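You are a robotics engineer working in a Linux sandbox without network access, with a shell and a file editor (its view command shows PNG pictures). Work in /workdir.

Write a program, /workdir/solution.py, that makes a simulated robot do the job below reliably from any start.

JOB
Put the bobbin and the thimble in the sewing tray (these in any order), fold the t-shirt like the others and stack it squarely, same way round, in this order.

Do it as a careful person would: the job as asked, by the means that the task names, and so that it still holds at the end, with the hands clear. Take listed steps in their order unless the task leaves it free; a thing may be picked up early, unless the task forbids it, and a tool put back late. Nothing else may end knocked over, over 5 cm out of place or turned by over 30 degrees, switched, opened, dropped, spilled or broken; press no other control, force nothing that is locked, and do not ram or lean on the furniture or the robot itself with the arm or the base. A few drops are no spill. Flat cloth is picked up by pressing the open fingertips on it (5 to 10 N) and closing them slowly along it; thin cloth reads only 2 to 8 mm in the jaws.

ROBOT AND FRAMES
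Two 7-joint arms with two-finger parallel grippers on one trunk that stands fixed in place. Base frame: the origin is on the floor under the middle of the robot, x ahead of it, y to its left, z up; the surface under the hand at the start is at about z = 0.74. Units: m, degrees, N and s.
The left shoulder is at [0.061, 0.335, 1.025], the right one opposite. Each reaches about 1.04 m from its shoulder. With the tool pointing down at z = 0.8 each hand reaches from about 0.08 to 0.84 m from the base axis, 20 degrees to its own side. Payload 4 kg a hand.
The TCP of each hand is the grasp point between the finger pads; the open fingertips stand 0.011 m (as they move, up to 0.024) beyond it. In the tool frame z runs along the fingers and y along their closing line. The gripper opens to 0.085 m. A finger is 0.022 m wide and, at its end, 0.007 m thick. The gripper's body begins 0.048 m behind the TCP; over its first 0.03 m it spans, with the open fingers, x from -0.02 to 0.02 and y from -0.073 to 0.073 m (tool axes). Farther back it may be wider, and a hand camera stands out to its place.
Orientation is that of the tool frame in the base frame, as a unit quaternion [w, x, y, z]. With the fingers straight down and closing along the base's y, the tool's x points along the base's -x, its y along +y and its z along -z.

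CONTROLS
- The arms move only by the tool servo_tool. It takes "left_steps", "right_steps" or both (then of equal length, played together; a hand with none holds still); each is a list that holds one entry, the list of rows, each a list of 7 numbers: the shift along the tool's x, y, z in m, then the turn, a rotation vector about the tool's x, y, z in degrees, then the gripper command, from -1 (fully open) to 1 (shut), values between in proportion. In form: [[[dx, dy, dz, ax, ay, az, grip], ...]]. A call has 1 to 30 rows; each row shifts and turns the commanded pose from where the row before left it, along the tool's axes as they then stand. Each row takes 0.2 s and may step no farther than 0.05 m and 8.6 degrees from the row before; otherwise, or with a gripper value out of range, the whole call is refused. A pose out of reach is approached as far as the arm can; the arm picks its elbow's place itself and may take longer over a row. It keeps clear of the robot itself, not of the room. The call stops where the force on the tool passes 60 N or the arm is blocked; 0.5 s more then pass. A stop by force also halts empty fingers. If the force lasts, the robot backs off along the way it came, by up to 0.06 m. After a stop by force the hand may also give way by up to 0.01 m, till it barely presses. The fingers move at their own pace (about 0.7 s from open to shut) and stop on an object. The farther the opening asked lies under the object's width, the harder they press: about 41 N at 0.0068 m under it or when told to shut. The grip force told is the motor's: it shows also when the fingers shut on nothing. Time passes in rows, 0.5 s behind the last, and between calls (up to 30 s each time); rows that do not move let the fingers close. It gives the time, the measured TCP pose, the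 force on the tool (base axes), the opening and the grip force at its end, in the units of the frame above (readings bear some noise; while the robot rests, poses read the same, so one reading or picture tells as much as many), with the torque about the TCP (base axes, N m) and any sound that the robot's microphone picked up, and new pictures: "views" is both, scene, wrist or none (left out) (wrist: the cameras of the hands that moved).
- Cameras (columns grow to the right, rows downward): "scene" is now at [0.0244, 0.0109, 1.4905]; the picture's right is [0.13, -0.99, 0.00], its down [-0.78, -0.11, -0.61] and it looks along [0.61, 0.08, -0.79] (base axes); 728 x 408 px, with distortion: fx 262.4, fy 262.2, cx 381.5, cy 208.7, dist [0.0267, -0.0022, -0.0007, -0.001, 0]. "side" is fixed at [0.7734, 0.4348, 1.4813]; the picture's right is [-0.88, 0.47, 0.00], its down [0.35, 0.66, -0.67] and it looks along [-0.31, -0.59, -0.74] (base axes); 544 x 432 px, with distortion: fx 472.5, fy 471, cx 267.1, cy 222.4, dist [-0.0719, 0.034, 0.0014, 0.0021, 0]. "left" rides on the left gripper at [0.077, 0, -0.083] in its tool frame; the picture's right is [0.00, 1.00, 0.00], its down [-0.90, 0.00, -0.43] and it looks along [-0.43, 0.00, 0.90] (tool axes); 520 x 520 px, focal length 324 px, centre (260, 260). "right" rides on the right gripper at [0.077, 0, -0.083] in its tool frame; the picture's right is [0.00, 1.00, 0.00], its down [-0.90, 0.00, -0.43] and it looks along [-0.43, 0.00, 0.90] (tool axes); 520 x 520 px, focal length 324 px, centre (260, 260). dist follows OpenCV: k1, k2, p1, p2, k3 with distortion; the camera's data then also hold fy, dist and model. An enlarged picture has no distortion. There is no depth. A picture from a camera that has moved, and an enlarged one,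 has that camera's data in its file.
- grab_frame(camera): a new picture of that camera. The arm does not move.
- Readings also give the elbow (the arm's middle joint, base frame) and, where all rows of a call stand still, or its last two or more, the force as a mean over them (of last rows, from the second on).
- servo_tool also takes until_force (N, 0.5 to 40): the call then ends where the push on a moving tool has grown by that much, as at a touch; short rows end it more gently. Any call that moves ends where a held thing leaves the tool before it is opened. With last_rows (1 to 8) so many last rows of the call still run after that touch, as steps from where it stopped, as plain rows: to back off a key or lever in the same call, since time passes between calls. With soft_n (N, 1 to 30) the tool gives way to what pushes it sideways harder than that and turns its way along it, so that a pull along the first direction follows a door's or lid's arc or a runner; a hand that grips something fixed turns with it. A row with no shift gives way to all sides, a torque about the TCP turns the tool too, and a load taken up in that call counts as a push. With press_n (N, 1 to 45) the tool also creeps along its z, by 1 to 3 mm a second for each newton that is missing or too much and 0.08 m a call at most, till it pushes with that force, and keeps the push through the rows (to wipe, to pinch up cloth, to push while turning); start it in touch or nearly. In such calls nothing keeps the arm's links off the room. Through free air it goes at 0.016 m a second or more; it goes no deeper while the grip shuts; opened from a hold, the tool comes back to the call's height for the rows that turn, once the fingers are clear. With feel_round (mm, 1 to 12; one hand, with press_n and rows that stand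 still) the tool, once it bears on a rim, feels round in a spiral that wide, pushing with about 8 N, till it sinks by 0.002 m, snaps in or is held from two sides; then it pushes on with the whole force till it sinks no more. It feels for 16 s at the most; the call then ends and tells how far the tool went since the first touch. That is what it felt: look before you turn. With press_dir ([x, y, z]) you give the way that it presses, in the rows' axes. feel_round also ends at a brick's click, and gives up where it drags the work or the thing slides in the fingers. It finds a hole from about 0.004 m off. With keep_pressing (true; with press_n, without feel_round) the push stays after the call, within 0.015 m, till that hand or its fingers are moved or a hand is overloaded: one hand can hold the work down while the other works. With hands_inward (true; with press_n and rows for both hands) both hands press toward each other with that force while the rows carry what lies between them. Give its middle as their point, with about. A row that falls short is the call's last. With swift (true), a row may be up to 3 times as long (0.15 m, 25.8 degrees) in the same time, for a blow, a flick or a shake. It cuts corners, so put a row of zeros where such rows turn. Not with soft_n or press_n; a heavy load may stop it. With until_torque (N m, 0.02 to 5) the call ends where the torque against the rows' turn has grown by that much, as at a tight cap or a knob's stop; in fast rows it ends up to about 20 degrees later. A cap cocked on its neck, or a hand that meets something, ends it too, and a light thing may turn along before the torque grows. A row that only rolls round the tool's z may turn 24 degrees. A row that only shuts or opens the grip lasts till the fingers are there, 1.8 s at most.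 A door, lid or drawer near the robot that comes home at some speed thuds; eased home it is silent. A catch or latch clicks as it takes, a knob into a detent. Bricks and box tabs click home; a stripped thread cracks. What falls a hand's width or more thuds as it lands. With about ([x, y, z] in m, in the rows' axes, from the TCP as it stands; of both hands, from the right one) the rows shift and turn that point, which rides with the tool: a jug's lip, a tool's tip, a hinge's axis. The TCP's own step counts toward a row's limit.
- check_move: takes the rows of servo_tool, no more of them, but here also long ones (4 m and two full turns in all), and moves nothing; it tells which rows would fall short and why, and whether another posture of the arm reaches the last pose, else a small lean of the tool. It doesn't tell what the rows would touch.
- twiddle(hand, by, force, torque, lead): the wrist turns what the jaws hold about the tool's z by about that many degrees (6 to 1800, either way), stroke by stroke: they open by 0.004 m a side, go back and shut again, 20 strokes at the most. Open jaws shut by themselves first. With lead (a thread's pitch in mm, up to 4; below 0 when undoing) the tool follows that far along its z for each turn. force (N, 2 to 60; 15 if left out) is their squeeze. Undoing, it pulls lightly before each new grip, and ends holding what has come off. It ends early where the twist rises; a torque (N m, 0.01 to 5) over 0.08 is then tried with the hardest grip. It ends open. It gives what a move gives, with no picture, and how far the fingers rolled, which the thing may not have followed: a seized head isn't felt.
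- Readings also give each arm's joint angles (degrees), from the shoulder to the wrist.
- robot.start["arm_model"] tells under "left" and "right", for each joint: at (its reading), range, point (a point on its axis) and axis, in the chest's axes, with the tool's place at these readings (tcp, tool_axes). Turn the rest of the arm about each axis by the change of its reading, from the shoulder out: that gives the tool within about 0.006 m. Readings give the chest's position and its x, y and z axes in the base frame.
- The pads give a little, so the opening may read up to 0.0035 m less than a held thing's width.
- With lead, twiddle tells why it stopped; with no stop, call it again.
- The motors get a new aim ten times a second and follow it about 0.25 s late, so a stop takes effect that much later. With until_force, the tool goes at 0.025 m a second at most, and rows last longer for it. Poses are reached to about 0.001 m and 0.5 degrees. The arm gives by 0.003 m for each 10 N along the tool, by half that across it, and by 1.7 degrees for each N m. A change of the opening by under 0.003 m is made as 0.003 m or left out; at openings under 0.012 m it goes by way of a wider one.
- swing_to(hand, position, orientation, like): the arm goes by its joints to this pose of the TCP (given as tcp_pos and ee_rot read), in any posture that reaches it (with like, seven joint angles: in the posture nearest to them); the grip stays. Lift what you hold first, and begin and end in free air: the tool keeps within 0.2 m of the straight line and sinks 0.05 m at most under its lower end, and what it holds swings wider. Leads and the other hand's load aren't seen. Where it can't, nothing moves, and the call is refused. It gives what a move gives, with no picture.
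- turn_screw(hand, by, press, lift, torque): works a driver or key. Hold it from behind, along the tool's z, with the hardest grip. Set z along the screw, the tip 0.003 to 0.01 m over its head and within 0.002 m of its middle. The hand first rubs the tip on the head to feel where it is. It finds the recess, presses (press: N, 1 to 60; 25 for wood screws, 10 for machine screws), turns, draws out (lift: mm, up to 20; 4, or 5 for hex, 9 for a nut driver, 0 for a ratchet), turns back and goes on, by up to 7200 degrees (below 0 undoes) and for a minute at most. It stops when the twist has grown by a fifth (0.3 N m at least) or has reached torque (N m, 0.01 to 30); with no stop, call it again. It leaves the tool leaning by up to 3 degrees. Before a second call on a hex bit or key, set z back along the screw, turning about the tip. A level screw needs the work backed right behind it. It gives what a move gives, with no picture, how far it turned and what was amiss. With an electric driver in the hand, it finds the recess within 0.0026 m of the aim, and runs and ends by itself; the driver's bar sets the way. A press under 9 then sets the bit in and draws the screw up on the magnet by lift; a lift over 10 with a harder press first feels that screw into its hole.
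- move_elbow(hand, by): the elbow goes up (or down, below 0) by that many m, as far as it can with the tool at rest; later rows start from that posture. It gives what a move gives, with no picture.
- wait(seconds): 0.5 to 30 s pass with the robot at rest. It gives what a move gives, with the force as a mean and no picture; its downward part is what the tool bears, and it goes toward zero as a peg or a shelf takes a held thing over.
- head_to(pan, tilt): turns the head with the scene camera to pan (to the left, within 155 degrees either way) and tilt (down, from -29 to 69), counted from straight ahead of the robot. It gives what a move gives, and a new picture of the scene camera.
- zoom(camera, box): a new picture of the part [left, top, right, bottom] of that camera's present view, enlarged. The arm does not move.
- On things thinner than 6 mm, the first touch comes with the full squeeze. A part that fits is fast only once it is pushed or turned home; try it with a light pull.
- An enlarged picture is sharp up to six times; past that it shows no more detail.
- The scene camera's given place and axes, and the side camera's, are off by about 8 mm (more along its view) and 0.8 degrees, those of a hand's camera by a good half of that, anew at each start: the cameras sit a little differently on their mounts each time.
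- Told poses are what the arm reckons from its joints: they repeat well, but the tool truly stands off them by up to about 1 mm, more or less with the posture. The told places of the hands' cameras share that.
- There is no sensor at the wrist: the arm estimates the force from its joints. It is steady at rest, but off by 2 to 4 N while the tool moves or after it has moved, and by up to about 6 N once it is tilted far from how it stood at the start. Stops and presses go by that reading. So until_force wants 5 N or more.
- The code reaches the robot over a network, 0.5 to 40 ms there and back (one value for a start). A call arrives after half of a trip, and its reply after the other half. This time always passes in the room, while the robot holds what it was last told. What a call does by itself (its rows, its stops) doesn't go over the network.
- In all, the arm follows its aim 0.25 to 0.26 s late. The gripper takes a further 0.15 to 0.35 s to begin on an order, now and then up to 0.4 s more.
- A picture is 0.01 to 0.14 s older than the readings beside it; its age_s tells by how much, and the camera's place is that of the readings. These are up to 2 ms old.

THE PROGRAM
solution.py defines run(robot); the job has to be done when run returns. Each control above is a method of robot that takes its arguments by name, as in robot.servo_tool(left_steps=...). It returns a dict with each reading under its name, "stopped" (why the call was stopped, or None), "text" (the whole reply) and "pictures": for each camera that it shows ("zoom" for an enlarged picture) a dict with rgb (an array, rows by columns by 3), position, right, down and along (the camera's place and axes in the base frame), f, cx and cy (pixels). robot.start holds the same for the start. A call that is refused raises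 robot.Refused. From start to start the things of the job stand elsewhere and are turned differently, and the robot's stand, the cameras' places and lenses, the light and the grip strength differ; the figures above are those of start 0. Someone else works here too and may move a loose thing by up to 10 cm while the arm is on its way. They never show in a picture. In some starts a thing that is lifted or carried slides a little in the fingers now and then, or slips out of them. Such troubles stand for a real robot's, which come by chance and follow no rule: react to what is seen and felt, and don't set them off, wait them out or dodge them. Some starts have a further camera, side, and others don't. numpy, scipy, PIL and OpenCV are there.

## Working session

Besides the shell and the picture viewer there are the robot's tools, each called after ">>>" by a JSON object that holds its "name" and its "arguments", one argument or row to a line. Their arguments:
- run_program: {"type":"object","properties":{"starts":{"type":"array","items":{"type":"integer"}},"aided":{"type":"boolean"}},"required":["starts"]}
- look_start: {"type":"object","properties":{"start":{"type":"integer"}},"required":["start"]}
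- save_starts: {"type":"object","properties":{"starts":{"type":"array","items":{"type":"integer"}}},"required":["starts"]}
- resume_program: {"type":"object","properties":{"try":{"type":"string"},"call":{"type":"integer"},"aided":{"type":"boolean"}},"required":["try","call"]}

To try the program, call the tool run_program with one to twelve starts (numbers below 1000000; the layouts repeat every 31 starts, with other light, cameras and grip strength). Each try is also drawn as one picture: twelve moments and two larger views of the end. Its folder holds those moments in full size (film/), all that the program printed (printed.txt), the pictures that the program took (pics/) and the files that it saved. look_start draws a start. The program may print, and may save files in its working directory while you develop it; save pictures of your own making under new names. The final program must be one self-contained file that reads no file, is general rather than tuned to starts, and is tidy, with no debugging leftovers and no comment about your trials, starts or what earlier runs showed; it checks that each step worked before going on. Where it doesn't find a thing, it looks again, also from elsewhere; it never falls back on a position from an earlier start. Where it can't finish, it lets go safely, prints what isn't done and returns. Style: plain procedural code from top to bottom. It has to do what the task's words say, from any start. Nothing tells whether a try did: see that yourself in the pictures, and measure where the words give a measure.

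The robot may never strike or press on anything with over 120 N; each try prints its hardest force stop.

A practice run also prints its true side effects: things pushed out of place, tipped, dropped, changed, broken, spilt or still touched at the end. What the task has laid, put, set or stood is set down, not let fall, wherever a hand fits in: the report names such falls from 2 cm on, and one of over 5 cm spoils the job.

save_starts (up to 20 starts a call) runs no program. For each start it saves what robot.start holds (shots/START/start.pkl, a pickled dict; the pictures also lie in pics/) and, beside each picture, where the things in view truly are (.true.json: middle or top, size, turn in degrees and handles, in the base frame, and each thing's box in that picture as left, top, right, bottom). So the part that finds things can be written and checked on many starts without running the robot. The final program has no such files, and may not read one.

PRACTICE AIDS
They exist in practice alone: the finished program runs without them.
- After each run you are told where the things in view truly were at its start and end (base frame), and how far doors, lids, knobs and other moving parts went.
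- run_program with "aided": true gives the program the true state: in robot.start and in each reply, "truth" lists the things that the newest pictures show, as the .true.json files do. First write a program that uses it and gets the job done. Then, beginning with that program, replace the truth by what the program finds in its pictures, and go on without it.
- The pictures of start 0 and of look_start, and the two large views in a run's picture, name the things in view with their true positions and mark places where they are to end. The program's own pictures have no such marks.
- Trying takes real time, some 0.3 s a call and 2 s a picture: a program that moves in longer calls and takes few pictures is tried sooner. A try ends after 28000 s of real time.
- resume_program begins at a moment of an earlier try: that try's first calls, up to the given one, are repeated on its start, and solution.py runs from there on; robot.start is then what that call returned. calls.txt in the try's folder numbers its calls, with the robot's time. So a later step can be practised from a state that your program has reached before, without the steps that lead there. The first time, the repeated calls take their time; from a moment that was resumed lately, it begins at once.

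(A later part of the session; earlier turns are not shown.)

```bash
cd /workdir && cat src/e_zfold.py src/f_run.py dev/hooks.py dev/var.py build.sh bx.sh
```

```text
# ---------------------------------------------------------------- folding

SCOOP_LEAN = 55.0            # how far the hand leans to slide a finger under the folded shirt


def pat(robot, pats, height):
    """Presses the cloth down to that height with the open fingertips. Each pat is a place, the direction of the line
    through both fingers and their opening."""
    routes = []
    for hand in sorted(HANDS, key=lambda h: norm(pats[0][0] - shoulder(h))):
        keys = [key(place, height + up, direction + 90, give) for place, direction, _ in pats
                for up, give in ((0.045, FIRM), (0, PINCH), (0.045, FIRM))]
        routes.append(plan({hand: [(0, [raised(keys[0], 0.05)] + keys + [raised(keys[-1], 0.05)])]}))
        if routes[-1][0] < 10:
            break
    route = min(routes, key=lambda route: route[0])
    trace("pat", route[0], route[3])  #D
    if route[0] >= UNSAFE:
        return
    (hand, way), = set_out(robot, route).items()
    for i, (_, _, width) in enumerate(pats):
        above, down, up = way[3 * i + 1:3 * i + 4]
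        down[2] += tip_beyond_tcp(width) - TIP + 0.011 * np.sin(np.radians(norm(down[4:])))
        state["grip"][hand] = grip_for(width)
        glide(robot, {hand: [above, raised(down, 0.015)]}, 0.02)
        glide(robot, {hand: [raised(down, -0.004)]}, 0.005, until_force=T("patn", 9))
        glide(robot, {hand: [up]})
    glide(robot, {hand: way[-1:]})


def fold_side(robot, lie, outline, side, layers):
    """Folds one side of the shirt, with its sleeve, onto the back."""
    inward = -side * heading(lie[1] - 90)
    corners = corners_of(outline)
    holds = {"left": (SLEEVE_TIP, T("sum_s", 0.168), 0.01 + layers), "right": (HEM_CORNER, T("sum_h", 0.145), 0.008)}
    options, bites = {}, {}
    for hand, (point, mirror, low) in holds.items():
        flat = placed(point * [side, 1], *lie)
        corner = min(corners, key=lambda c: norm(c[1] - flat) - 0.0002 * c[0])
        if norm(corner[1] - flat) > 0.06:
            return False
        bites[hand], options[hand] = corner_bites(outline, corner, T("w", 0.028), T("inset", 0.013)), []
        for bite in bites[hand]:
            start = bite[0] + flat - corner[1]
            across, up = unplaced(start, *lie)
            end = placed((side * mirror - across, up), *lie)
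            keys = taking_keys(bite, hand == "left", heading(lie[1]) * (1 if hand == "left" else -1), 0.004)
            yaw, top, lean = keys[0][3], T("hk", 0.3) * norm(end - start) / 2 + 0.012, -T("lean", 45) * inward
            keys += [key(start, 0.016, yaw, LOOSE), key(start + (end - start) * 0.5, top + 0.004, yaw, LOOSE, 0.4 * lean),
                     key(start + (end - start) * 0.85, top * 0.6 + low, yaw, LOOSE, 0.8 * lean), key(end, low, yaw, FIRM, lean)]
            hinge = abs(heading(bite[1]) @ inward)
            options[hand].append((T("pin_" + hand, 3) * (1 - hinge) + crowding(bite), keys + leaving_keys(keys[-1], T("comb", 0.03) * inward)))
    route = plan(options)
    trace_route("side", route, bites)  #D
    spots = take_cloth(robot, route, bites)
    if spots is None:
        return False
    done = carry(robot, stretch_of(spots, 4, 8), 0.02)
    let_go(robot, HANDS, stretch_of(spots, 8) if done else None)
    return done


def widths_of(outline, lie, rows):
    """Where the cloth ends on either side, at these distances up from the hem."""
    local = unplaced(outline, *lie)
    bands = [local[abs(local[:, 1] - row) < 0.005, 0] for row in rows]
    return np.array([(band.min(), band.max()) if len(band) else (0.0, 0.0) for band in bands])


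def squared_up(outline, lie):
    """The lie that runs up the middle of a folded piece from its lower end, and the piece's length and width."""
    ups = unplaced(outline, *lie)[:, 1]
    rows = np.arange(ups.min() + 0.03, ups.max() - 0.035, 0.005)
    widths = widths_of(outline, lie, rows)
    slope, offset = np.polyfit(rows, widths.mean(1), 1)
    lie = placed((offset, 0), *lie), lie[1] - np.degrees(slope)
    local = unplaced(outline, *lie)
    ends = local[abs(abs(local[:, 0]) - 0.04) < 0.018, 1]
    low, high = np.median(ends[ends < rows.mean()]), np.percentile(ends[ends > rows.mean()], 75)
    return (placed((0, low), *lie), lie[1]), high - low, np.diff(widths).mean()


def fold_sides(robot, lie, outline):
    """Folds the flat shirt to a strip. Gives its lie and outline."""
    rim = along_edges(SHIRT)
    for side, layers in ((-1, 0.0), (1, 0.007)):
        fold_side(robot, lie, outline, side, layers)
        if T("sidepat", 0): pat(robot, [(placed((side * 0.062, up), *lie), lie[1], 0.05) for up in (0.04, 0.14, 0.25)[:T("sidepat", 0)]], 0.003)
        outline, views = see_shirt(robot, placed(SHIRT_MIDDLE, *lie), lie[1], 0.4, 0.006)
        rim = rim[side * rim[:, 0] < 0.055]
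        lie, misses = fit_shape(rim, outline, lie)
        widths = widths_of(outline, lie, np.arange(0.02, 0.3, 0.045))
        trace_top("side%d" % side, views, outline, placed(rim, *lie), (lie, misses.mean(), widths.T))  #D
    return lie, outline


def free_room(points):
    """How far the points lie inside the free part of the table."""
    return np.minimum.reduce([on_table(points, 0.015), on_table(points, None) - 0.04, clutter_gap(points),
                              box_gap(points, state["tray"]), box_gap(points, state["pile"])])


def slide(robot, start, end, turned, along, level=0.0):
    """Presses two fingertips on the folded shirt at start and slides it to end, turning it on the way."""
    low = level + 0.008 + tip_beyond_tcp(0.07) - TIP
    options = [(more / 20, [key(start, low + 0.12, yaw, FIRM), key(start, low, yaw, PINCH),
                            key(end, low, yaw + turned, PINCH), key(end, low + 0.12, yaw + turned, FIRM)])
               for more in (0, 45, 90) for yaw in {along + 90 - more, along + 90 + more % 90}]
    (hand, way), = set_out(robot, min((plan({hand: options}) for hand in HANDS), key=lambda route: route[0])).items()
    state["grip"][hand] = grip_for(0.07)
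    glide(robot, {hand: [raised(way[1], 0.03)]})
    glide(robot, {hand: [raised(way[1], -0.01)]}, 0.005, until_force=6)
    way[2, 2] = here(hand)[2]
    play(robot, spread({hand: between(here(hand), way[2], 16)}), press_n=6)
    glide(robot, {hand: way[3:]})


def scooping_lack(folds, angle):
    """By how much the right arm lacks room to come in low at each of these places, heading that way."""
    ends = np.array([spot(fold, 0.03, angle - 270, SCOOP_LEAN * heading(angle)) for fold in folds])
    first, joints = easy_pose("right", ends[len(ends) // 2])
    figures = margins("right", joints, between(np.broadcast_to(first, ends.shape), ends, 5))[0][:, -1]
    return np.maximum(1.5 - figures, 0).sum(1)


def better_lies(lie, length):
    """Lies to which the strip or the folded shirt can be slid and where the hands have room to go on, the best first."""
    start = placed((0, length / 2), *lie)
    grid = grid_round(start, 0.27, 0.015).reshape(-1, 2)
    grid = grid[free_room(grid) > 0.08]
    rim, fits = along_edges(np.array([(1, 1), (-1, 1), (-1, -1), (1, -1)]) * [0.078, length / 2], 0.025), []
    first = min(free_room(placed(rim, start, lie[1])).min() - 0.004, 0.005)
    for angle in state["table"][0] + np.arange(30, 145, 8.0):
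        turned = wrap(angle - lie[1])
        room = np.min([free_room(placed(rim, (start + (grid - start) * share)[:, None], lie[1] + turned * share)).min(1) - need
                       for share, need in ((0.25, first), (0.5, first), (0.75, first), (1, 0.01))], 0)
        centres = grid[room >= 0]
        if not len(centres):
            continue
        ends = centres - length / 2 * heading(angle)
        cost = 2 * scooping_lack(ends + (length - 0.17) * heading(angle), angle)
        if length > 0.25:
            cost = np.minimum(cost, 3)
            for hand, side in zip(HANDS, (-1, 1)):
                corner = placed((side * 0.06, 0), ends, angle)
                cost += 60 * np.maximum(norm(corner - shoulder(hand)) - 0.7, 0) + 400 * np.maximum(0.025 - free_room(corner - 0.01 * heading(angle)), 0)
        cost += norm(centres - start) / 0.1 + abs(turned) / 40
        fits.append((cost.min(), ends[cost.argmin()], angle))
    return [fit[1:] for fit in sorted(fits, key=lambda fit: fit[0])[:3]]


def see_folded(robot, lie, length):
    """Looks at the strip or the folded shirt. Gives its lie, from its lower end to its collar, its length and outline."""
    outline, views = see_shirt(robot, placed((0, length / 2), *lie), lie[1], 0.4 if length > 0.25 else 0.33, 0.006 if length > 0.25 else 0.013)
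    lie, length, width = squared_up(outline, lie)
    trace_top("strip" if length > 0.25 else "bundle", views, outline, [lie[0]], lie, length, width)  #D
    return lie, length, outline


def make_room(robot, planner, lie, length, outline, fair):
    """Plans the next step, and first slides the shirt to a better place if the step's cost here is more than fair.
    Gives the plan and the shirt's lie."""
    work = planner(lie, length, outline)
    if work[0][0] > fair:
        trace_route("first", work[0])  #D
        goals = [(planner(goal, length, placed(unplaced(outline, *lie), *goal))[0][0], goal) for goal in better_lies(lie, length)]
        cost, goal = min(goals + [(work[0][0], lie)], key=lambda option: option[0])
        trace("goal", cost, goal)  #D
        if cost < work[0][0] - 4:
            slide(robot, placed((0, length / 2), *lie), placed((0, length / 2), *goal), wrap(goal[1] - lie[1]), lie[1])
            lie, length, outline = see_folded(robot, goal, length)
            work = planner(lie, length, outline)
    return work, lie


def plan_hem(lie, length, outline):
    """A way that takes the hem with both hands and lays it below the collar. Also gives the bites."""
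    up = heading(lie[1])
    options, bites = {}, {}
    for hand, side in zip(HANDS, (-1, 1)):
        edge = abs(widths_of(outline, lie, [0.02])[0, (side + 1) // 2])
        bites[hand] = [bite_at(outline, placed((side * across, along), *lie), lie[1] + 180 + side * turned, T("w2", 0.03))
                       for across, along, turned in ((edge - 0.021, 0, 0), (edge - 0.012, 0.004, 40), (edge, 0.014, 90))]
        options[hand] = []
        for cost, bite in zip(T("hemcost", (0, 3, 6)), bites[hand]):
            keys = taking_keys(bite, hand == "left", side * heading(lie[1] - 90), 0.008)
            across, along = unplaced(bite[0], *lie)
            start, end = bite[0], placed((across, length - T("short", 0.033) - along), *lie)
            yaw, lean = keys[0][3], -35 * up
            keys += [key(start + (end - start) * share, height, yaw, LOOSE, part * lean)
                     for share, height, part in ((0.2, 0.068, 0), (0.5, 0.11, 0.3), (0.82, 0.08, 0.8), (1, 0.026, 1))]
            options[hand].append((cost + crowding(bite), keys + leaving_keys(keys[-1], 0.02 * up)))
    return plan(options), bites


def fold_hem(robot, lie, outline):
    """Folds the strip's lower half up over its upper half. Gives the lie, length and outline of the folded shirt."""
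    lie, length, _ = squared_up(outline, lie)
    (route, bites), lie = make_room(robot, plan_hem, lie, length, outline, T("fair", 10))
    trace_route("hem", route, bites)  #D
    spots = take_cloth(robot, route, bites, 7, T("slide2", 0.0))
    if spots is not None:
        done = carry(robot, stretch_of(spots, 4, 8), 0.025)
        let_go(robot, HANDS, stretch_of(spots, 8) if done else None)
    return see_folded(robot, (placed((0, length - 0.17), *lie), lie[1]), 0.17)


# ---------------------------------------------------------------- stacking

def plan_stacking(lie, length, outline):
    """A way that slides one finger under the fold, lifts the shirt by it and lays it, turned over, on the pile."""
    centre, angle, size = state["pile"]
    up, forward = heading(lie[1]), heading(angle)
    yaw, turned = lie[1] + 90, wrap(angle - lie[1] - 180)
    under, tilt = T("under", 0.03), SCOOP_LEAN
    held = under + 0.011
    hang = length - held + 0.015
    ahead, above = 0.025 * np.cos(np.radians(tilt)), 0.027 * np.sin(np.radians(tilt)) - 0.001
    keys = [key(lie[0] + (along + ahead) * up, height + above, yaw, give, part * tilt * up)
            for along, height, give, part in ((-0.012, 0.08, FIRM, 0.8), (-0.012, 0.006, (1, 2, 2), 1), (under, 0, (1, 2, 2), 1))]
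    over = lie[0] + (length - 0.03) * up
    land, end, low = size[0] / 2 + T("land", 0.012), held - length / 2 + T("end", 0.0), T("low3", 0.028)
    keys += [key(lie[0] + (held + 0.025) * up, 0.085, yaw, LOOSE, tilt / 2 * up), key(over, hang + 0.015, yaw, LOOSE)]
    keys += [key(over + (centre + land * forward - over) * share, hang + 0.075, yaw + turned * share, FREE) for share in (0.2, 0.6)]
    lay = [(land, hang + 0.03, 0), (land - 0.005, hang - 0.005, 0.1)]
    lay += [(land + (end - land) * np.sin(a), low + (hang - 0.005 - low) * np.cos(a) ** 1.2, a / 1.57) for a in np.radians([30, 60, 90])]
    routes = []
    for lean in T("lean3", (45, 28, 10)):
        laying = [key(centre + along * forward, PILE_HEIGHT + height, yaw + turned, (3, 5, 20), part * lean * forward) for along, height, part in lay]
        routes.append(plan({"right": [((45 - lean) / 10, keys + laying + leaving_keys(laying[-1], -T("comb3", 0.04) * forward))]}))
        if routes[-1][0] < 8:
            break
    return min(routes, key=lambda route: route[0]), None


def stack(robot, lie, length, outline):
    """Takes the folded shirt by its fold and lays it on the pile, front up."""
    (route, _), _ = make_room(robot, plan_stacking, lie, length, outline, 12)
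    trace_route("stack", route)  #D
    (hand, way), = set_out(robot, route).items()
    state["grip"][hand] = grip_for(0.04)
    glide(robot, {hand: way[1:2]}, 0.02)
    glide(robot, {hand: [raised(here(hand), -0.014)]}, 0.002, until_force=5)
    way[2, 2] = here(hand)[2] + 0.001
    glide(robot, {hand: way[2:3]}, 0.01)
    hold_still(robot, {hand: 0})
    trace("scooped", opening(hand), way[2])  #D
    done = opening(hand) > 0.003 and carry(robot, {hand: way[3:8]})
    if done:
        hold_still(robot, {hand: 0}, 3)
        done = carry(robot, {hand: way[8:12]}, 0.02)
    let_go(robot, [hand], {hand: way[12:]} if done else None, T("open3", 0.03))
    return done


def smooth(robot):
    """Pats the shirt on the pile flat, from its middle to its fold."""
    centre, angle, _ = state["pile"]
    pat(robot, [(centre + along * heading(angle), angle + 90, width) for along, width in T("pats", ((0.0, 0.08), (-0.035, 0.03), (-0.035, 0.085), (-0.062, 0.03), (-0.062, 0.085)))], PILE_HEIGHT + 0.002)


# ---------------------------------------------------------------- the job

def run(robot):
    begin(robot)
    trace_begin(robot)  #D
    try:
        views = survey(robot)
        state["heap"] = shirt_outline(views, state["middle"], 0.003).mean(0)
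        left_out = put_parts_in_tray(robot, views)
        trace("left out", left_out)  #D
        if T("stop", 0): return  #D
        lie, outline = spread_shirt(robot)
        lie, outline = fold_sides(robot, lie, outline)
        lie, length, outline = fold_hem(robot, lie, outline)
        if length > 0.22: raise GiveUp("hem not folded")  #D
        stack(robot, lie, length, outline)
        trace_end(robot, "pre")  #D
        smooth(robot)
        trace_end(robot)  #D
        travel(robot, {})
    except GiveUp as reason:
        print("Not done:", reason)
        trace("GIVEUP", reason)  #D
    except Exception: trace(traceback.format_exc()); print("EXC")  #D
import time,os,sys,traceback,pickle
DRY=os.environ.get('DRY')
LOG=sys.stdout if DRY else open('log.txt','w')
np.set_printoptions(precision=3,suppress=True,linewidth=220)
VAR={258.6:0,305.5:1,298.8:2,258.7:3,296.9:4,303.3:5,278.3:6,256.9:7,318.1:8,301.4:9,298.1:10,248.9:11}
TUNE={}
def T(n,d): return TUNE.get(n,d)
def fmt(a):
    if isinstance(a,(float,np.floating)): return '%.4g'%a
    if isinstance(a,(list,tuple)): return '('+' '.join(fmt(x) for x in a)+')'
    return str(a).replace('\n','') if isinstance(a,np.ndarray) else str(a)
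def trace(*a): print('%.0f'%state['now']['time'],*[fmt(x) for x in a],file=LOG,flush=True)
def thing(n,r=None):
    for t in (r or state['now']).get('truth',[]):
        if t['name']==n: return t
def trace_begin(robot):
    state['robot']=robot;state['t0']=time.time();state['n']=0;f=robot.start['pictures']['scene']['f']
    TUNE.update(variant(VAR.get(f,int(round(f*10))),f in VAR));trace('TUNE',TUNE)
def topview(v,c,r=0.26,res=0.001,h=0.006,marks=(),angle=0):
    g=grid_round((0,0),r,res)[::-1,::-1];g=c+g[...,:1]*heading(angle)+g[...,1:]*heading(angle+90)
    im=np.zeros(g.shape[:2]+(3,),np.uint8)
    for w in v[::-1]:
        p=project(w,at_height(g,h)).astype(np.float32);ok=np.isfinite(sample(w,'bright',at_height(g,h)))
        im[ok]=cv2.remap(w['rgb'][...,::-1].copy(),p[...,0],p[...,1],cv2.INTER_LINEAR)[ok]
    for pts,col in marks:
        pts=np.atleast_2d(pts)
        for q in pts:
            x,y=(q-c)@heading(angle),(q-c)@heading(angle+90);cv2.circle(im,(int(round((r-y)/res)),int(round((r-x)/res))),0 if len(pts)>30 else 3,col,-1)
    return im
def dev_relief(views,c,r,res,angle=0,top=0.11):
    g=grid_round((0,0),r,res)[::-1,::-1];g=c+g[...,:1]*heading(angle)+g[...,1:]*heading(angle+90);L=np.arange(-0.002,top,0.002);S=[]
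    for v in views:
        b=np.log(v['rgb'].astype(np.float32).sum(2)+20);v['fine']=np.where(np.isfinite(v['bright']),cv2.GaussianBlur(b,(0,0),0.8)-cv2.GaussianBlur(b,(0,0),4),np.nan).astype(np.float32)
    B=lambda x:cv2.GaussianBlur(x,(0,0),0.005/res)
    for l in L:
        p=[np.nan_to_num(sample(v,'fine',at_height(g,l))) for v in views]
        S.append(cv2.GaussianBlur(np.mean([B(a*b)/np.sqrt(B(a*a)*B(b*b)+1e-10) for a,b in itertools.combinations(p,2)],0),(0,0),1.5))
    return ndimage.median_filter(L[np.argmax(S,0)],5)
def heat(H,size): return cv2.resize(cv2.applyColorMap((np.clip(H/0.05,0,1)*255).astype(np.uint8),cv2.COLORMAP_TURBO),(size,size),interpolation=cv2.INTER_NEAREST)
def trace_survey(views):
    trace('mount',[np.r_[m[:3]*1000,np.degrees(m[3:])].round(1) for m in state['mount'].values()],'table',state['table'],[-o for n,o in state['walls']],'tray',state['tray'],'pile',state['pile'],'rest',[r[0] for r in state['rest'].values()])
    if DRY: return
    pickle.dump(({k:v for k,v in state.items() if k not in('robot','clutter','now')},[{k:v[k] for k in('camera','position')} for v in views]),open('state.pkl','wb'))
    g,h=state['heights'];a=topview(views[::-1][2:]+views[-2:],state['middle'],0.8,0.003,0);cv2.imwrite('map.jpg',np.hstack([a,heat(h[::-1,::-1]/6,len(a))]))
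def trace_top(tag,views,outline,marks,*more):
    t=thing('baby t-shirt');trace(tag,*more,'top',t and t['top_z'])
    if DRY: return
    c=(outline.max(0)+outline.min(0))/2;r=0.14 if tag in('heap','bundle') else 0.24;state['n']+=1
    a=topview(views,c,r,r/240,marks=[(outline[::2],(255,0,0)),(np.array(marks),(0,0,255))])
    cv2.imwrite('%s_%d.jpg'%(tag,state['n']),a);cv2.imwrite('%sH_%d.jpg'%(tag,state['n']),heat(dev_relief(views,c,r,0.0015,top=0.07),len(a)))
def trace_route(tag,route,bites=None):
    trace('route',tag,route[0],route[3],'real %.0f'%(time.time()-state['t0']),bites and [bites[h][route[3][h]][1] for h in bites])
    if route[0]>=UNSAFE or DRY and route[0]>15:
        hs=list(route[1]);c=np.array([route[1][h] for h in hs]);n=legs_of(c,0.05,12);w=cut(c,n);f=safety({h:w[i][None] for i,h in enumerate(hs)},{**{h:state['rest'][h][1] for h in HANDS},**route[2]})[0][0]
        nm=[h[0]+'.'+x for h in hs for x in['reach']+['J%d'%j for j in range(1,8)]+['table','back','side'][:1+len(state['walls'])]+['clutter']];nm+=['arms']*99;leg=np.repeat(np.arange(1,len(n)+1),n)
        trace('worst',sorted({nm[j]:'%s %.1f@%d'%(nm[j],f[:,j].min(),leg[f[:,j].argmin()]) for j in np.argsort(-f.min(0)) if f[:,j].min()<0.2}.values()))
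    for h,k in route[1].items(): trace('   ',h,' '.join('(%.0f,%.0f,%.0f)'%tuple(x[3:]) for x in k))
def trace_side(tag,lie):
    if DRY: return
    robot=state['robot'];c=(here('left')[:3]+here('right')[:3])/2-[0,0,0.17]
    for cam in('side','scene'):
        if cam not in robot.start['pictures']: continue
        v=view_of(robot.start,cam);u=project(v,c);h=0.24*v['lens'][0,0]/norm(c-v['position']);H,W=v['rgb'].shape[:2];h=min(h,H/2-1);u=np.clip(u,[h,h],[W-h,H-h])
        cv2.imwrite('%s_%s.jpg'%(tag,cam),robot.zoom(camera=cam,box=[int(u[0]-h),int(u[1]-h),int(u[0]+h),int(u[1]+h)])['pictures']['zoom']['rgb'][...,::-1])
def trace_end(robot,tag='end'):
    c,a,size=state['pile'];vs=[]
    for d in(a+90,a-90): vs+=look(robot,c,0.33,None,10*heading(d),'right')
    t=thing('baby t-shirt');trace('END',t and {k:t[k] for k in t if k in('corners','top_z','neck')},'real %.0f'%(time.time()-state['t0']))
    if DRY: return
    box=along_edges(np.array([c+i*size[0]/2*heading(a)+j*size[1]/2*heading(a+90) for i,j in((1,1),(-1,1),(-1,-1),(1,-1))]),0.002)
    im=topview(vs[::-1],c,0.14,0.28/480,0.06,[(box,(255,0,0))],a);cv2.imwrite(tag+'.jpg',im);cv2.imwrite(tag+'H.jpg',heat(dev_relief(vs,c,0.14,0.0012,a)-0.04,len(im)))
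JL=None if DRY else open('joints.txt','w')
def trace_note(r):
    if DRY: return
    print('%.1f'%r['time'],*[fmt(np.array(r[h+k],float).round(d)) for h in HANDS for k,d in(('_joint angles',0),('_tcp_pos',3),('_wrist_force',0),('_opening',4))],(r.get('stopped') or '')[:90],file=JL,flush=True)
    if r.get('stopped') and 'as much as was asked' not in r['stopped']: trace('STOP',r['stopped'][:110],*[np.array(r[h+'_joint angles']).round() for h in HANDS],*[np.array(r[h+'_wrist_force']).round() for h in HANDS])
def variant(v,known):
    t={}
    t.update([{},{'sidepat':3}][v%2])
    return t
#!/bin/sh
cd /workdir
cat src/a_base.py src/b_sight.py src/c_scene.py src/d_parts.py src/e_shirt.py src/e_zfold.py src/f_run.py dev/hooks.py dev/var.py > solution.py
#!/bin/sh
cd /workdir
./build.sh; cat dev/exp.py >> solution.py; echo "XT=$1" >> solution.py
```

```bash
cd /workdir && cat src/b_sight.py src/c_scene.py
```

```text
# ---------------------------------------------------------------- cameras

WOOD = np.array([0.35, 0.24])        # the table's yellow and red tint, to which each camera is balanced


def view_of(reply, camera):
    """A picture with its camera's data, two tints of each pixel and a mask of what the robot leaves in sight."""
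    shot = reply["pictures"][camera]
    logs = np.log(cv2.GaussianBlur(shot["rgb"].astype(np.float32), (0, 0), 0.8) + 8)
    tints = np.stack([logs[..., 1] - logs[..., 2], logs[..., 0] - logs[..., 1]], -1)
    view = {"camera": camera, "rgb": shot["rgb"], "position": np.array(shot["position"], float),
            "axes": np.array([shot["right"], shot["down"], shot["along"]], float).T,
            "lens": np.array([[shot["f"], 0, shot["cx"]], [0, shot.get("fy", shot["f"]), shot["cy"]], [0, 0, 1]], float),
            "dist": np.array(shot.get("dist", np.zeros(5)), float), "bright": logs[..., 1].copy()}
    clear = np.ones(logs.shape[:2], np.uint8)
    if camera in HANDS:
        clear[305:, :150] = clear[305:, 360:] = clear[475:] = 0
    for hand in set(HANDS) - {camera}:
        joints = np.array(reply[hand + "_joint angles"], float)
        middles = np.vstack([balls(hand, joints), chain(hand, joints)[0][:2]])
        depths = (middles - view["position"]) @ view["axes"][:, 2]
        for pixel, depth, radius in zip(project(view, middles), depths, np.r_[np.maximum(RADII, 0.04), 0.06, 0.06]):
            if depth > 0.08:
                cv2.circle(clear, tuple(int(p) for p in pixel), int(shot["f"] * (radius + 0.012) / depth), 0, -1)
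    woody = tints[(clear > 0) & (abs(tints - WOOD) < [0.24, 0.2]).all(-1) & (tints.sum(-1) > 0.33)]
    casts = state["casts"].setdefault(camera, [])
    if len(woody) > 5000:
        casts.append(np.median(woody, 0) - WOOD)
    yellow, red = np.moveaxis(tints - (np.median(casts, 0) if casts else 0), -1, 0).astype(np.float32)
    warmth, bright = yellow + red, view["bright"]
    around = cv2.medianBlur((np.clip(warmth, 0, 1) * 255).astype(np.uint8), 41) / 255
    grey = warmth < np.where(around > 0.1, np.minimum(0.6 * around, 0.36), 0.36)
    glare = (logs[..., 0] > np.log(250)) & (logs[..., 2] < np.log(240)) & (yellow > 0.08) & (yellow < 0.57) & ~grey
    wood = glare | (abs(yellow - WOOD[0]) < 0.22) & (abs(red - WOOD[1]) < 0.17) & (warmth > 0.33)
    cloth = ndimage.binary_dilation(yellow > 0.72, iterations=5, mask=yellow > 0.58).astype(np.uint8)
    cloth = ndimage.binary_fill_holes(cv2.morphologyEx(cloth, cv2.MORPH_CLOSE, np.ones((7, 7))))
    lit = bright > np.median(bright[wood | cloth]) - 0.62
    kinds = {"cloth": cloth, "blue": (yellow < -0.35) & (red < 0), "pink": (red - yellow > 0.36) & (red > 0.2),
             "metal": grey & lit & (yellow > -0.2) & (red < 0.22), "bare": wood & lit}
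    low = (kinds["bare"] | cloth).astype(np.uint8)
    kinds["low"] = cv2.erode(cv2.morphologyEx(low, cv2.MORPH_CLOSE, np.ones((4, 4))), np.ones((7, 7)))
    for name, layer in {"yellow": yellow, "red": red, "bright": bright, **kinds}.items():
        view[name] = np.where(clear > 0, layer, np.nan).astype(np.float32)
    return view


def placement(view, mount=None):
    """The camera's place and axes, put right by what is known of its mount."""
    mount = state["mount"].get(view["camera"], np.zeros(6)) if mount is None else mount
    return view["position"] + view["axes"] @ mount[:3], view["axes"] @ turn(mount[3:])


def project(view, points):
    position, axes = placement(view)
    local = (np.asarray(points, float) - position) @ axes
    x, y = np.moveaxis(np.clip(local[..., :2] / np.maximum(local[..., 2:], 1e-3), -2.5, 2.5), -1, 0)
    k1, k2, p1, p2, k3 = view["dist"]
    r = x * x + y * y
    bent = np.stack([x * k + 2 * p1 * x * y + p2 * (r + 2 * x * x), y * k + p1 * (r + 2 * y * y) + 2 * p2 * x * y], -1)
    return bent * np.diag(view["lens"])[:2] + view["lens"][:2, 2]


def sight_lines(view, pixels):
    """Unit directions through the pixels, in the camera's own axes."""
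    flat = cv2.undistortPoints(np.asarray(pixels, float).reshape(-1, 1, 2), view["lens"], view["dist"])[:, 0]
    lines = np.c_[flat, np.ones(len(flat))]
    return lines / norm(lines)[:, None]


def on_level(view, pixels, height):
    """Where the sight lines through the pixels meet the level that far above the table."""
    position, axes = placement(view)
    lines = sight_lines(view, pixels) @ axes.T
    return (position + lines * ((TABLE_Z + height - position[2]) / np.minimum(lines[:, 2], -1e-3))[:, None])[:, :2]


def sample(view, layer, points):
    """One layer of the view at the pixels that show these points (rows, columns, 3); NaN where none does."""
    pixels = project(view, points).astype(np.float32)
    return cv2.remap(view[layer], pixels[..., 0], pixels[..., 1], cv2.INTER_LINEAR, borderValue=np.nan)


def behind(view, points, height, level):
    """Where the view's sight lines through the points at that height meet the other level."""
    eye = placement(view)[0]
    return eye[:2] + (points - eye[:2]) * (eye[2] - TABLE_Z - level) / (eye[2] - TABLE_Z - height)


def agreed(views, kind, points, unseen=0.0):
    """How far all the views that show each point agree that it is of this kind, from 0 to 1."""
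    return np.nan_to_num(np.fmin.reduce([sample(view, kind, points) for view in views]), nan=unseen)


def grid_round(centre, half, cell):
    steps = np.arange(-half, half + cell / 2, cell)
    return np.asarray(centre)[:2] + np.stack(np.meshgrid(steps, steps, indexing="ij"), -1)


def viewpoint(target, distance, yaw, slant):
    """The spot from which a hand's camera has the target in the part of its picture that the fingers leave free.
    The line of sight slants as a lean does."""
    lean = slant - 11 * heading(yaw)
    sight = np.array([-0.077, 0, 0.083 + TIP]) - distance * np.array([-0.19, 0, 0.98])
    return np.array([*(at_height(target, 0.0) + tool_axes(yaw, lean) @ sight), yaw, *lean])


def look(robot, target, distance, yaw=None, slant=(0.0, 0.0), hand=None):
    """A list with a hand's picture of the target, as nearly as asked as is safe, or an empty one. The picture's
    columns run along the yaw."""
    hand = hand or state["eye"]
    other = HANDS[1 - HANDS.index(hand)]
    middle = middle_yaw(hand, target)
    yaws = [middle, middle + 60] if yaw is None else [middle + wrap(yaw - middle, 180), middle + wrap(yaw - middle + 90, 180) * 0.5]
    options = []
    for yaw, size, way in [(yaws[0], 0, 0)] + list(itertools.product(yaws, (8, 16, 26, 38), range(0, 360, 45))):
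        where = viewpoint(target, distance, yaw, np.asarray(slant) + size * heading(middle + 180 + way))
        joints = {hand: elbow_up(hand, where), other: state["rest"][other][1]}
        margin = safety({hand: where[None, None]}, joints)[0].min()
        options.append((size + 14 * (yaw != yaws[0]) + 10 * max(1.5 - margin, 0) + UNSAFE * (margin < 0), where, joints[hand]))
        if options[-1][0] == size < 20:
            break
    cost, where, joints = min(options, key=lambda option: option[0])
    if cost >= UNSAFE:
        return []
    travel(robot, {hand: (where, joints)})
    return [view_of(hold_still(robot, {hand: 0.085}, views="wrist"), hand)]


def calibrate(views):
    """Finds how the cameras truly sit on their mounts, so that the sight lines to the same marks meet."""
    sift, marks = cv2.SIFT_create(1500, contrastThreshold=0.012), []
    for view in views:
        grey = cv2.cvtColor(view["rgb"], cv2.COLOR_RGB2GRAY)
        points, looks = sift.detectAndCompute(cv2.GaussianBlur(grey, (0, 0), 0.7), np.isfinite(view["bright"]).astype(np.uint8))
        marks.append((sight_lines(view, np.array([p.pt for p in points]) - 0.25), looks))
    pairs = []
    for i in range(len(views)):
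        for j in range(i):
            found = cv2.BFMatcher().knnMatch(marks[i][1], marks[j][1], k=2)
            a, b = np.array([(m.queryIdx, m.trainIdx) for m, n in found if m.distance < 0.8 * n.distance] + [(0, 0)]).T
            pairs.append([views[i], marks[i][0][a], views[j], marks[j][0][b]])
    cameras = sorted({view["camera"] for view in views})
    doubt = np.array([0.005] * 3 + [0.008] * 3)

    def meeting(mounts, one, a, two, b):
        mounts = dict(zip(cameras, mounts.reshape(-1, 6) * doubt))
        (p, first), (q, second) = placement(one, mounts[one["camera"]]), placement(two, mounts[two["camera"]])
        a, b = a @ first.T, b @ second.T
        across = np.cross(a, b)
        size = np.maximum(norm(across), 1e-6)
        return across @ (q - p) / size, p[2] + a[:, 2] * (np.cross(q - p, b) * across).sum(1) / size ** 2 - TABLE_Z

    mounts = np.zeros(6 * len(cameras))
    for limit in (0.02, 0.005, 0.002):
        kept = []
        for one, a, two, b in pairs:
            gap, height = meeting(mounts, one, a, two, b)
            good = (abs(gap) < limit) & (height > -0.005 - limit) & (height < 0.12)
            kept.append((one, a[good], two, b[good]))
        mounts = least_squares(lambda m: np.concatenate([meeting(m, *pair)[0] * 4 / limit for pair in kept] + [m]),
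                               mounts, loss="soft_l1").x
    state["mount"].update(zip(cameras, mounts.reshape(-1, 6) * doubt))


# ---------------------------------------------------------------- the table and what is on it

TRAY_HEIGHT = 0.028
PILE_HEIGHT = 0.04


def find_table(views):
    """Finds the table's direction, the walls that stand at its edges and its front edge."""
    grid = grid_round(state["middle"], 0.85, 0.004)
    points = at_height(grid, 0.0)
    edges, outward, warmths = [], [], []
    for view in views:
        warmth = np.clip(sample(view, "yellow", points) + sample(view, "red", points), 0.1, 0.62)
        slope = np.nan_to_num(-np.stack(np.gradient(cv2.GaussianBlur(warmth, (0, 0), 1.5)), -1))
        edge = (norm(slope) > 0.04) & (norm(grid - view["position"][:2]) < 2.2 * (view["position"][2] - TABLE_Z))
        edge &= norm(slope) > 0.85 * ndimage.maximum_filter(norm(slope), 3)
        edges.append(grid[edge])
        outward.append(bearing(slope[edge]))
        warmths.append(warmth)
    edges, outward = np.vstack(edges), np.concatenate(outward)
    warm = cv2.erode(np.nan_to_num(np.fmin.reduce(warmths)), np.ones((7, 7))) > 0.48
    wood = max(blobs(warm & (norm(grid - state["middle"]) < 0.5), grid), key=len)[::5]

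    def wall_toward(angle):
        """The longest straight border between wood and grey with no wood beyond it: its length and its offset."""
        offsets = edges[abs(wrap(outward - angle)) < 15] @ heading(angle)
        offsets = offsets[offsets > np.percentile(wood @ heading(angle), 98) - 0.01]
        if len(offsets) < 20:
            return 0, 0.0
        counts = np.exp(-((offsets[::5, None] - offsets) / 0.007) ** 2).sum(1)
        return counts.max(), np.median(offsets[abs(offsets - offsets[::5][counts.argmax()]) < 0.01])

    fits = []
    for angle in state["table"][0] + np.arange(-4, 4, 0.2) if state["walls"] else bearing(state["middle"]) + np.arange(-50, 50, 0.5):
        back, side = (*wall_toward(angle), angle), max((*wall_toward(angle + more), angle + more) for more in (-90, 90))
        fits.append((np.sqrt(back[0]) + np.sqrt(side[0]), back, side))
    angle = max(fits)[1][2]
    walls = [(-heading(toward), -offset) for length, offset, toward in max(fits)[1:] if length > 25]
    for normal, offset in state["walls"]:
        if not any(abs(normal @ found[0]) > 0.9 for found in walls):
            walls.append((normal, offset + 0.025))
    state["walls"] = sorted(walls, key=lambda wall: wall[0] @ heading(angle))
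    if not walls or state["walls"][0][0] @ heading(angle) > -0.9:
        raise GiveUp("the table's far edge is not to be seen")

    depths = -state["walls"][0][1] - np.arange(0.4, 0.9, 0.002)
    across = state["middle"] @ heading(angle + 90) + np.arange(-0.5, 0.5, 0.005)
    strip = depths[:, None, None] * heading(angle) + across[:, None] * heading(angle + 90)
    steps = []
    for view in views:
        colour = np.stack([sample(view, layer, at_height(strip, 0.0)) for layer in ("bright", "yellow", "red")], -1)
        step = np.minimum(norm((np.roll(colour, 3, 0) - np.roll(colour, -3, 0)) * [1, 2, 2]), 0.25)
        steps.append(step * np.roll(sample(view, "bare", at_height(strip, 0.0)), 4, 0))
    steps = np.where(on_table(strip, None) > 0, steps, np.nan)
    score = np.nansum(steps, (0, 2)) / (np.isfinite(steps).sum((0, 2)) + 40)
    state["table"] = angle, depths[5:-5][score[5:-5].argmax()]


def blobs(mask, grid):
    """The pieces of a mask over a grid, each as its points."""
    labels, count = ndimage.label(mask)
    return [grid[box][labels[box] == i + 1] for i, box in enumerate(ndimage.find_objects(labels))]


def find_work(views):
    """The middle of the cloth on the table, roughly."""
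    grid = grid_round((0.6, 0.0), 0.9, 0.005)
    cloth = cv2.erode(agreed(views, "cloth", at_height(grid, 0.02)), np.ones((7, 7))) > 0.5
    pieces = [piece for piece in blobs(cloth, grid) if len(piece) > 120]
    return np.vstack(pieces).mean(0) if pieces else None


def on_table(points, front=0.0):
    """How far inside the walls the points lie and, unless front is None, inside the front edge moved out by that."""
    gaps = [points @ normal - offset for normal, offset in state["walls"]]
    if front is not None:
        gaps.append(points @ heading(state["table"][0]) - state["table"][1] + front)
    return np.min(gaps, 0)


# A "box" is a rectangle on the table: its middle, the direction of its length, and its length and width.

def box_gap(points, box):
    """How far the points lie outside the box; below 0 inside it."""
    centre, angle, size = box
    beyond = abs((points - centre) @ np.array([heading(angle), heading(angle + 90)]).T) - np.asarray(size) / 2
    return norm(np.maximum(beyond, 0)) + np.minimum(beyond.max(-1), 0)


def find_tray(views, near, within):
    """The box of the tray's rim, or None."""
    grid = grid_round(near, within, 0.002)
    blue = ndimage.binary_closing(agreed(views, "blue", at_height(grid, TRAY_HEIGHT)) > 0.5, iterations=2)
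    pieces = [piece for piece in blobs(ndimage.binary_fill_holes(blue), grid) if 2000 < len(piece) < 5000]
    if not pieces:
        return None
    centre, size, angle = cv2.minAreaRect(min(pieces, key=lambda piece: norm(piece.mean(0) - near)).astype(np.float32))
    return np.array(centre), angle + 90 * (size[1] > size[0]), np.sort(size)[::-1]


def find_pile(views, near, within):
    """The box of the top shirt of the pile, lengthwise toward its collar, or None."""
    grid = grid_round(near, within, 0.002)
    prints = [piece.mean(0) for piece in blobs(agreed(views, "pink", at_height(grid, PILE_HEIGHT - 0.004)) > 0.5, grid) if len(piece) > 220]
    round_it = 0.05 * heading(np.arange(0, 360, 5.0))[None]
    prints = [place for place in prints if agreed(views, "cloth", at_height(place + round_it, PILE_HEIGHT - 0.004)).mean() > 0.8]
    if not prints:
        return None
    centre = flower = min(prints, key=lambda place: norm(place - near))
    out, across = np.arange(0.06, 0.125, 0.001), np.arange(-0.06, 0.061, 0.003)

    def border(angle):
        """How sharply the cloth ends in that direction, and where."""
        strip = centre + out[:, None, None] * heading(angle) + across[:, None] * heading(angle + 90)
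        share = agreed(views, "cloth", at_height(strip, PILE_HEIGHT - 0.01)).mean(1)
        drop = -np.gradient(ndimage.gaussian_filter1d(share, 2.0))
        return drop.max(), out[drop.argmax()]

    for _ in range(2):
        borders = np.array([border(angle) for angle in range(360)]).reshape(4, 90, 2)
        angle = int(ndimage.gaussian_filter1d(borders[..., 0].sum(0), 2.0, mode="wrap").argmax())
        reaches = borders[:, angle, 1]
        centre = centre + reaches @ heading(angle + np.arange(0, 360, 90)) / 2
    sizes = reaches + np.roll(reaches, 2)

    # The collar's seams show as fine lines on one side of the print.
    seams = np.zeros(4)
    for side, view in itertools.product(range(4), views):
        ring = flower + np.arange(0.039, 0.06, 0.001)[:, None, None] * heading(angle + 90 * side + np.arange(-25, 25, 1.0))
        shade = cv2.GaussianBlur(sample(view, "bright", at_height(ring, PILE_HEIGHT - 0.004)), (0, 0), 4, sigmaY=1)
        seams[side] += np.nan_to_num(abs(np.diff(shade, 2, axis=0)).mean(), nan=0.002)
    side = int(seams.argmax())
    trace("pile", centre, angle + 90 * side, sizes, seams * 1000 / len(views), flower - centre)  #D
    return centre, wrap(angle + 90.0 * side), np.array([sizes[side], sizes[side - 1]])


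def map_clutter(views):
    """Maps what else stands on the table: a thing can only be where no picture shows the table through it."""
    cell = 0.01
    grid = grid_round(state["middle"], 0.8, cell)
    solid, heights = (on_table(grid) > 0.025) & (box_gap(grid, state["tray"]) > 0.02) & (box_gap(grid, state["pile"]) > 0.02), np.zeros(grid.shape[:2])
    for level in np.arange(0.0, 0.32, cell):
        solid &= np.nan_to_num(np.fmax.reduce([sample(view, "low", at_height(grid, level)) for view in views])) < 0.5
        if level == 0:
            labels = ndimage.label(ndimage.binary_dilation(solid))[0]
            solid &= np.bincount(labels[solid], minlength=labels.max() + 1)[labels] > 30
        heights[solid] = level + cell
    state["heights"] = grid, heights
    mark_obstacles()


def mark_obstacles():
    """Turns the clutter, the tray and the pile into distances for the arms to keep."""
    grid, heights = state["heights"]
    cell = grid[1, 0, 0] - grid[0, 0, 0]
    heights = np.maximum.reduce([heights, TRAY_HEIGHT * (box_gap(grid, state["tray"]) < 0), PILE_HEIGHT * (box_gap(grid, state["pile"]) < 0)])
    empty = np.arange(0.0, 0.6, cell) >= heights[..., None]
    distances = ndimage.distance_transform_edt(empty) - ndimage.distance_transform_edt(~empty) - np.where(empty, 0.3, -0.7)
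    state["clutter"] = at_height(grid[0, 0], 0.0), cell, distances * cell
    state["floor"] = ndimage.distance_transform_edt(state["heights"][1] == 0) * cell - cell / 2


def clutter_gap(points):
    """How far the points on the table lie from the clutter."""
    corner, cell, _ = state["clutter"]
    return ndimage.map_coordinates(state["floor"], np.moveaxis((points - corner[:2]) / cell, -1, 0), order=1, mode="nearest")


def choose_rests():
    """Gives each hand a place to wait, near the robot and away from the work."""
    state["rest"] = {}
    for hand, side in zip(HANDS, (1, -1)):
        options = []
        for outward, height in itertools.product((20, 5, -10, -25, -40), (0.28, 0.34)):
            place = shoulder(hand) + 0.34 * heading(state["table"][0] + side * outward)
            where = spot(place, height, middle_yaw(hand, place))
            joints = elbow_up(hand, where)
            options.append((min(safety({hand: where[None, None]}, {hand: joints})[0].min(), 1.5), where, joints))
        state["rest"][hand] = max(options, key=lambda option: option[0])[1:]


def survey(robot):
    """Looks the table over with all cameras. Finds its edges, the tray, the pile and the clutter; gives the views."""
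    views = [view_of(robot.start, camera) for camera in ("scene",) + HANDS]
    for pan in (0, -35, 35, -70, 70, None):
        state["middle"] = find_work(views)
        if state["middle"] is not None:
            break
        if pan is None:
            raise GiveUp("no shirts are to be seen")
        views.append(view_of(note(robot.head_to(pan=pan, tilt=50)), "scene"))
    find_table(views)
    choose_rests()
    middle, (angle, front) = state["middle"], state["table"]
    state["eye"] = eye = min(HANDS, key=lambda hand: norm(middle - shoulder(hand)))
    other = HANDS[1 - HANDS.index(eye)]
    ahead = heading(angle)
    roomy = max((heading(angle + 90), heading(angle - 90)), key=lambda way: on_table(middle + 0.5 * way))
    edge = middle - ahead * (middle @ ahead - front)
    far, views = [view for view in views if view["camera"] == "scene"], []
    for hand, depth, aside, distance, turned, slant in (
            (other, 0.2, 0.38, 0.42, 0, 0), (other, 0.52, 0.38, 0.44, 0, 20), (other, 0.27, 0.25, 0.38, 75, 0),
            (eye, 0.17, 0.0, 0.42, 0, 0), (eye, 0.52, 0.0, 0.44, 0, 20), (eye, 0.25, 0.17, 0.4, 80, 0), (eye, 0.28, -0.05, 0.34, -60, 5)):
        views += look(robot, edge + depth * ahead + aside * roomy, distance, angle + turned, slant * ahead, hand)
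        if aside == 0 and depth < 0.2:
            far.append(view_of(robot.grab_frame(camera="scene") | {k: state["now"][k] for k in ("left_joint angles", "right_joint angles")}, "scene"))
    calibrate(views)
    find_table(views)
    state["doubt"] = 0.005
    state["tray"], state["pile"] = find_tray(views, middle, 0.7), find_pile(views, middle, 0.4)
    for name, finder in (("tray", find_tray), ("pile", find_pile)):
        rough = state[name] or finder(far, middle, 0.7)
        if rough and not state[name]:
            state[name] = finder(look(robot, rough[0], 0.35) or far, rough[0], 0.2)
        if not state[name]:
            raise GiveUp("the %s is not to be found" % name)
    map_clutter(views + far)
    choose_rests()
    trace_survey(views + far)  #D
    return views
```

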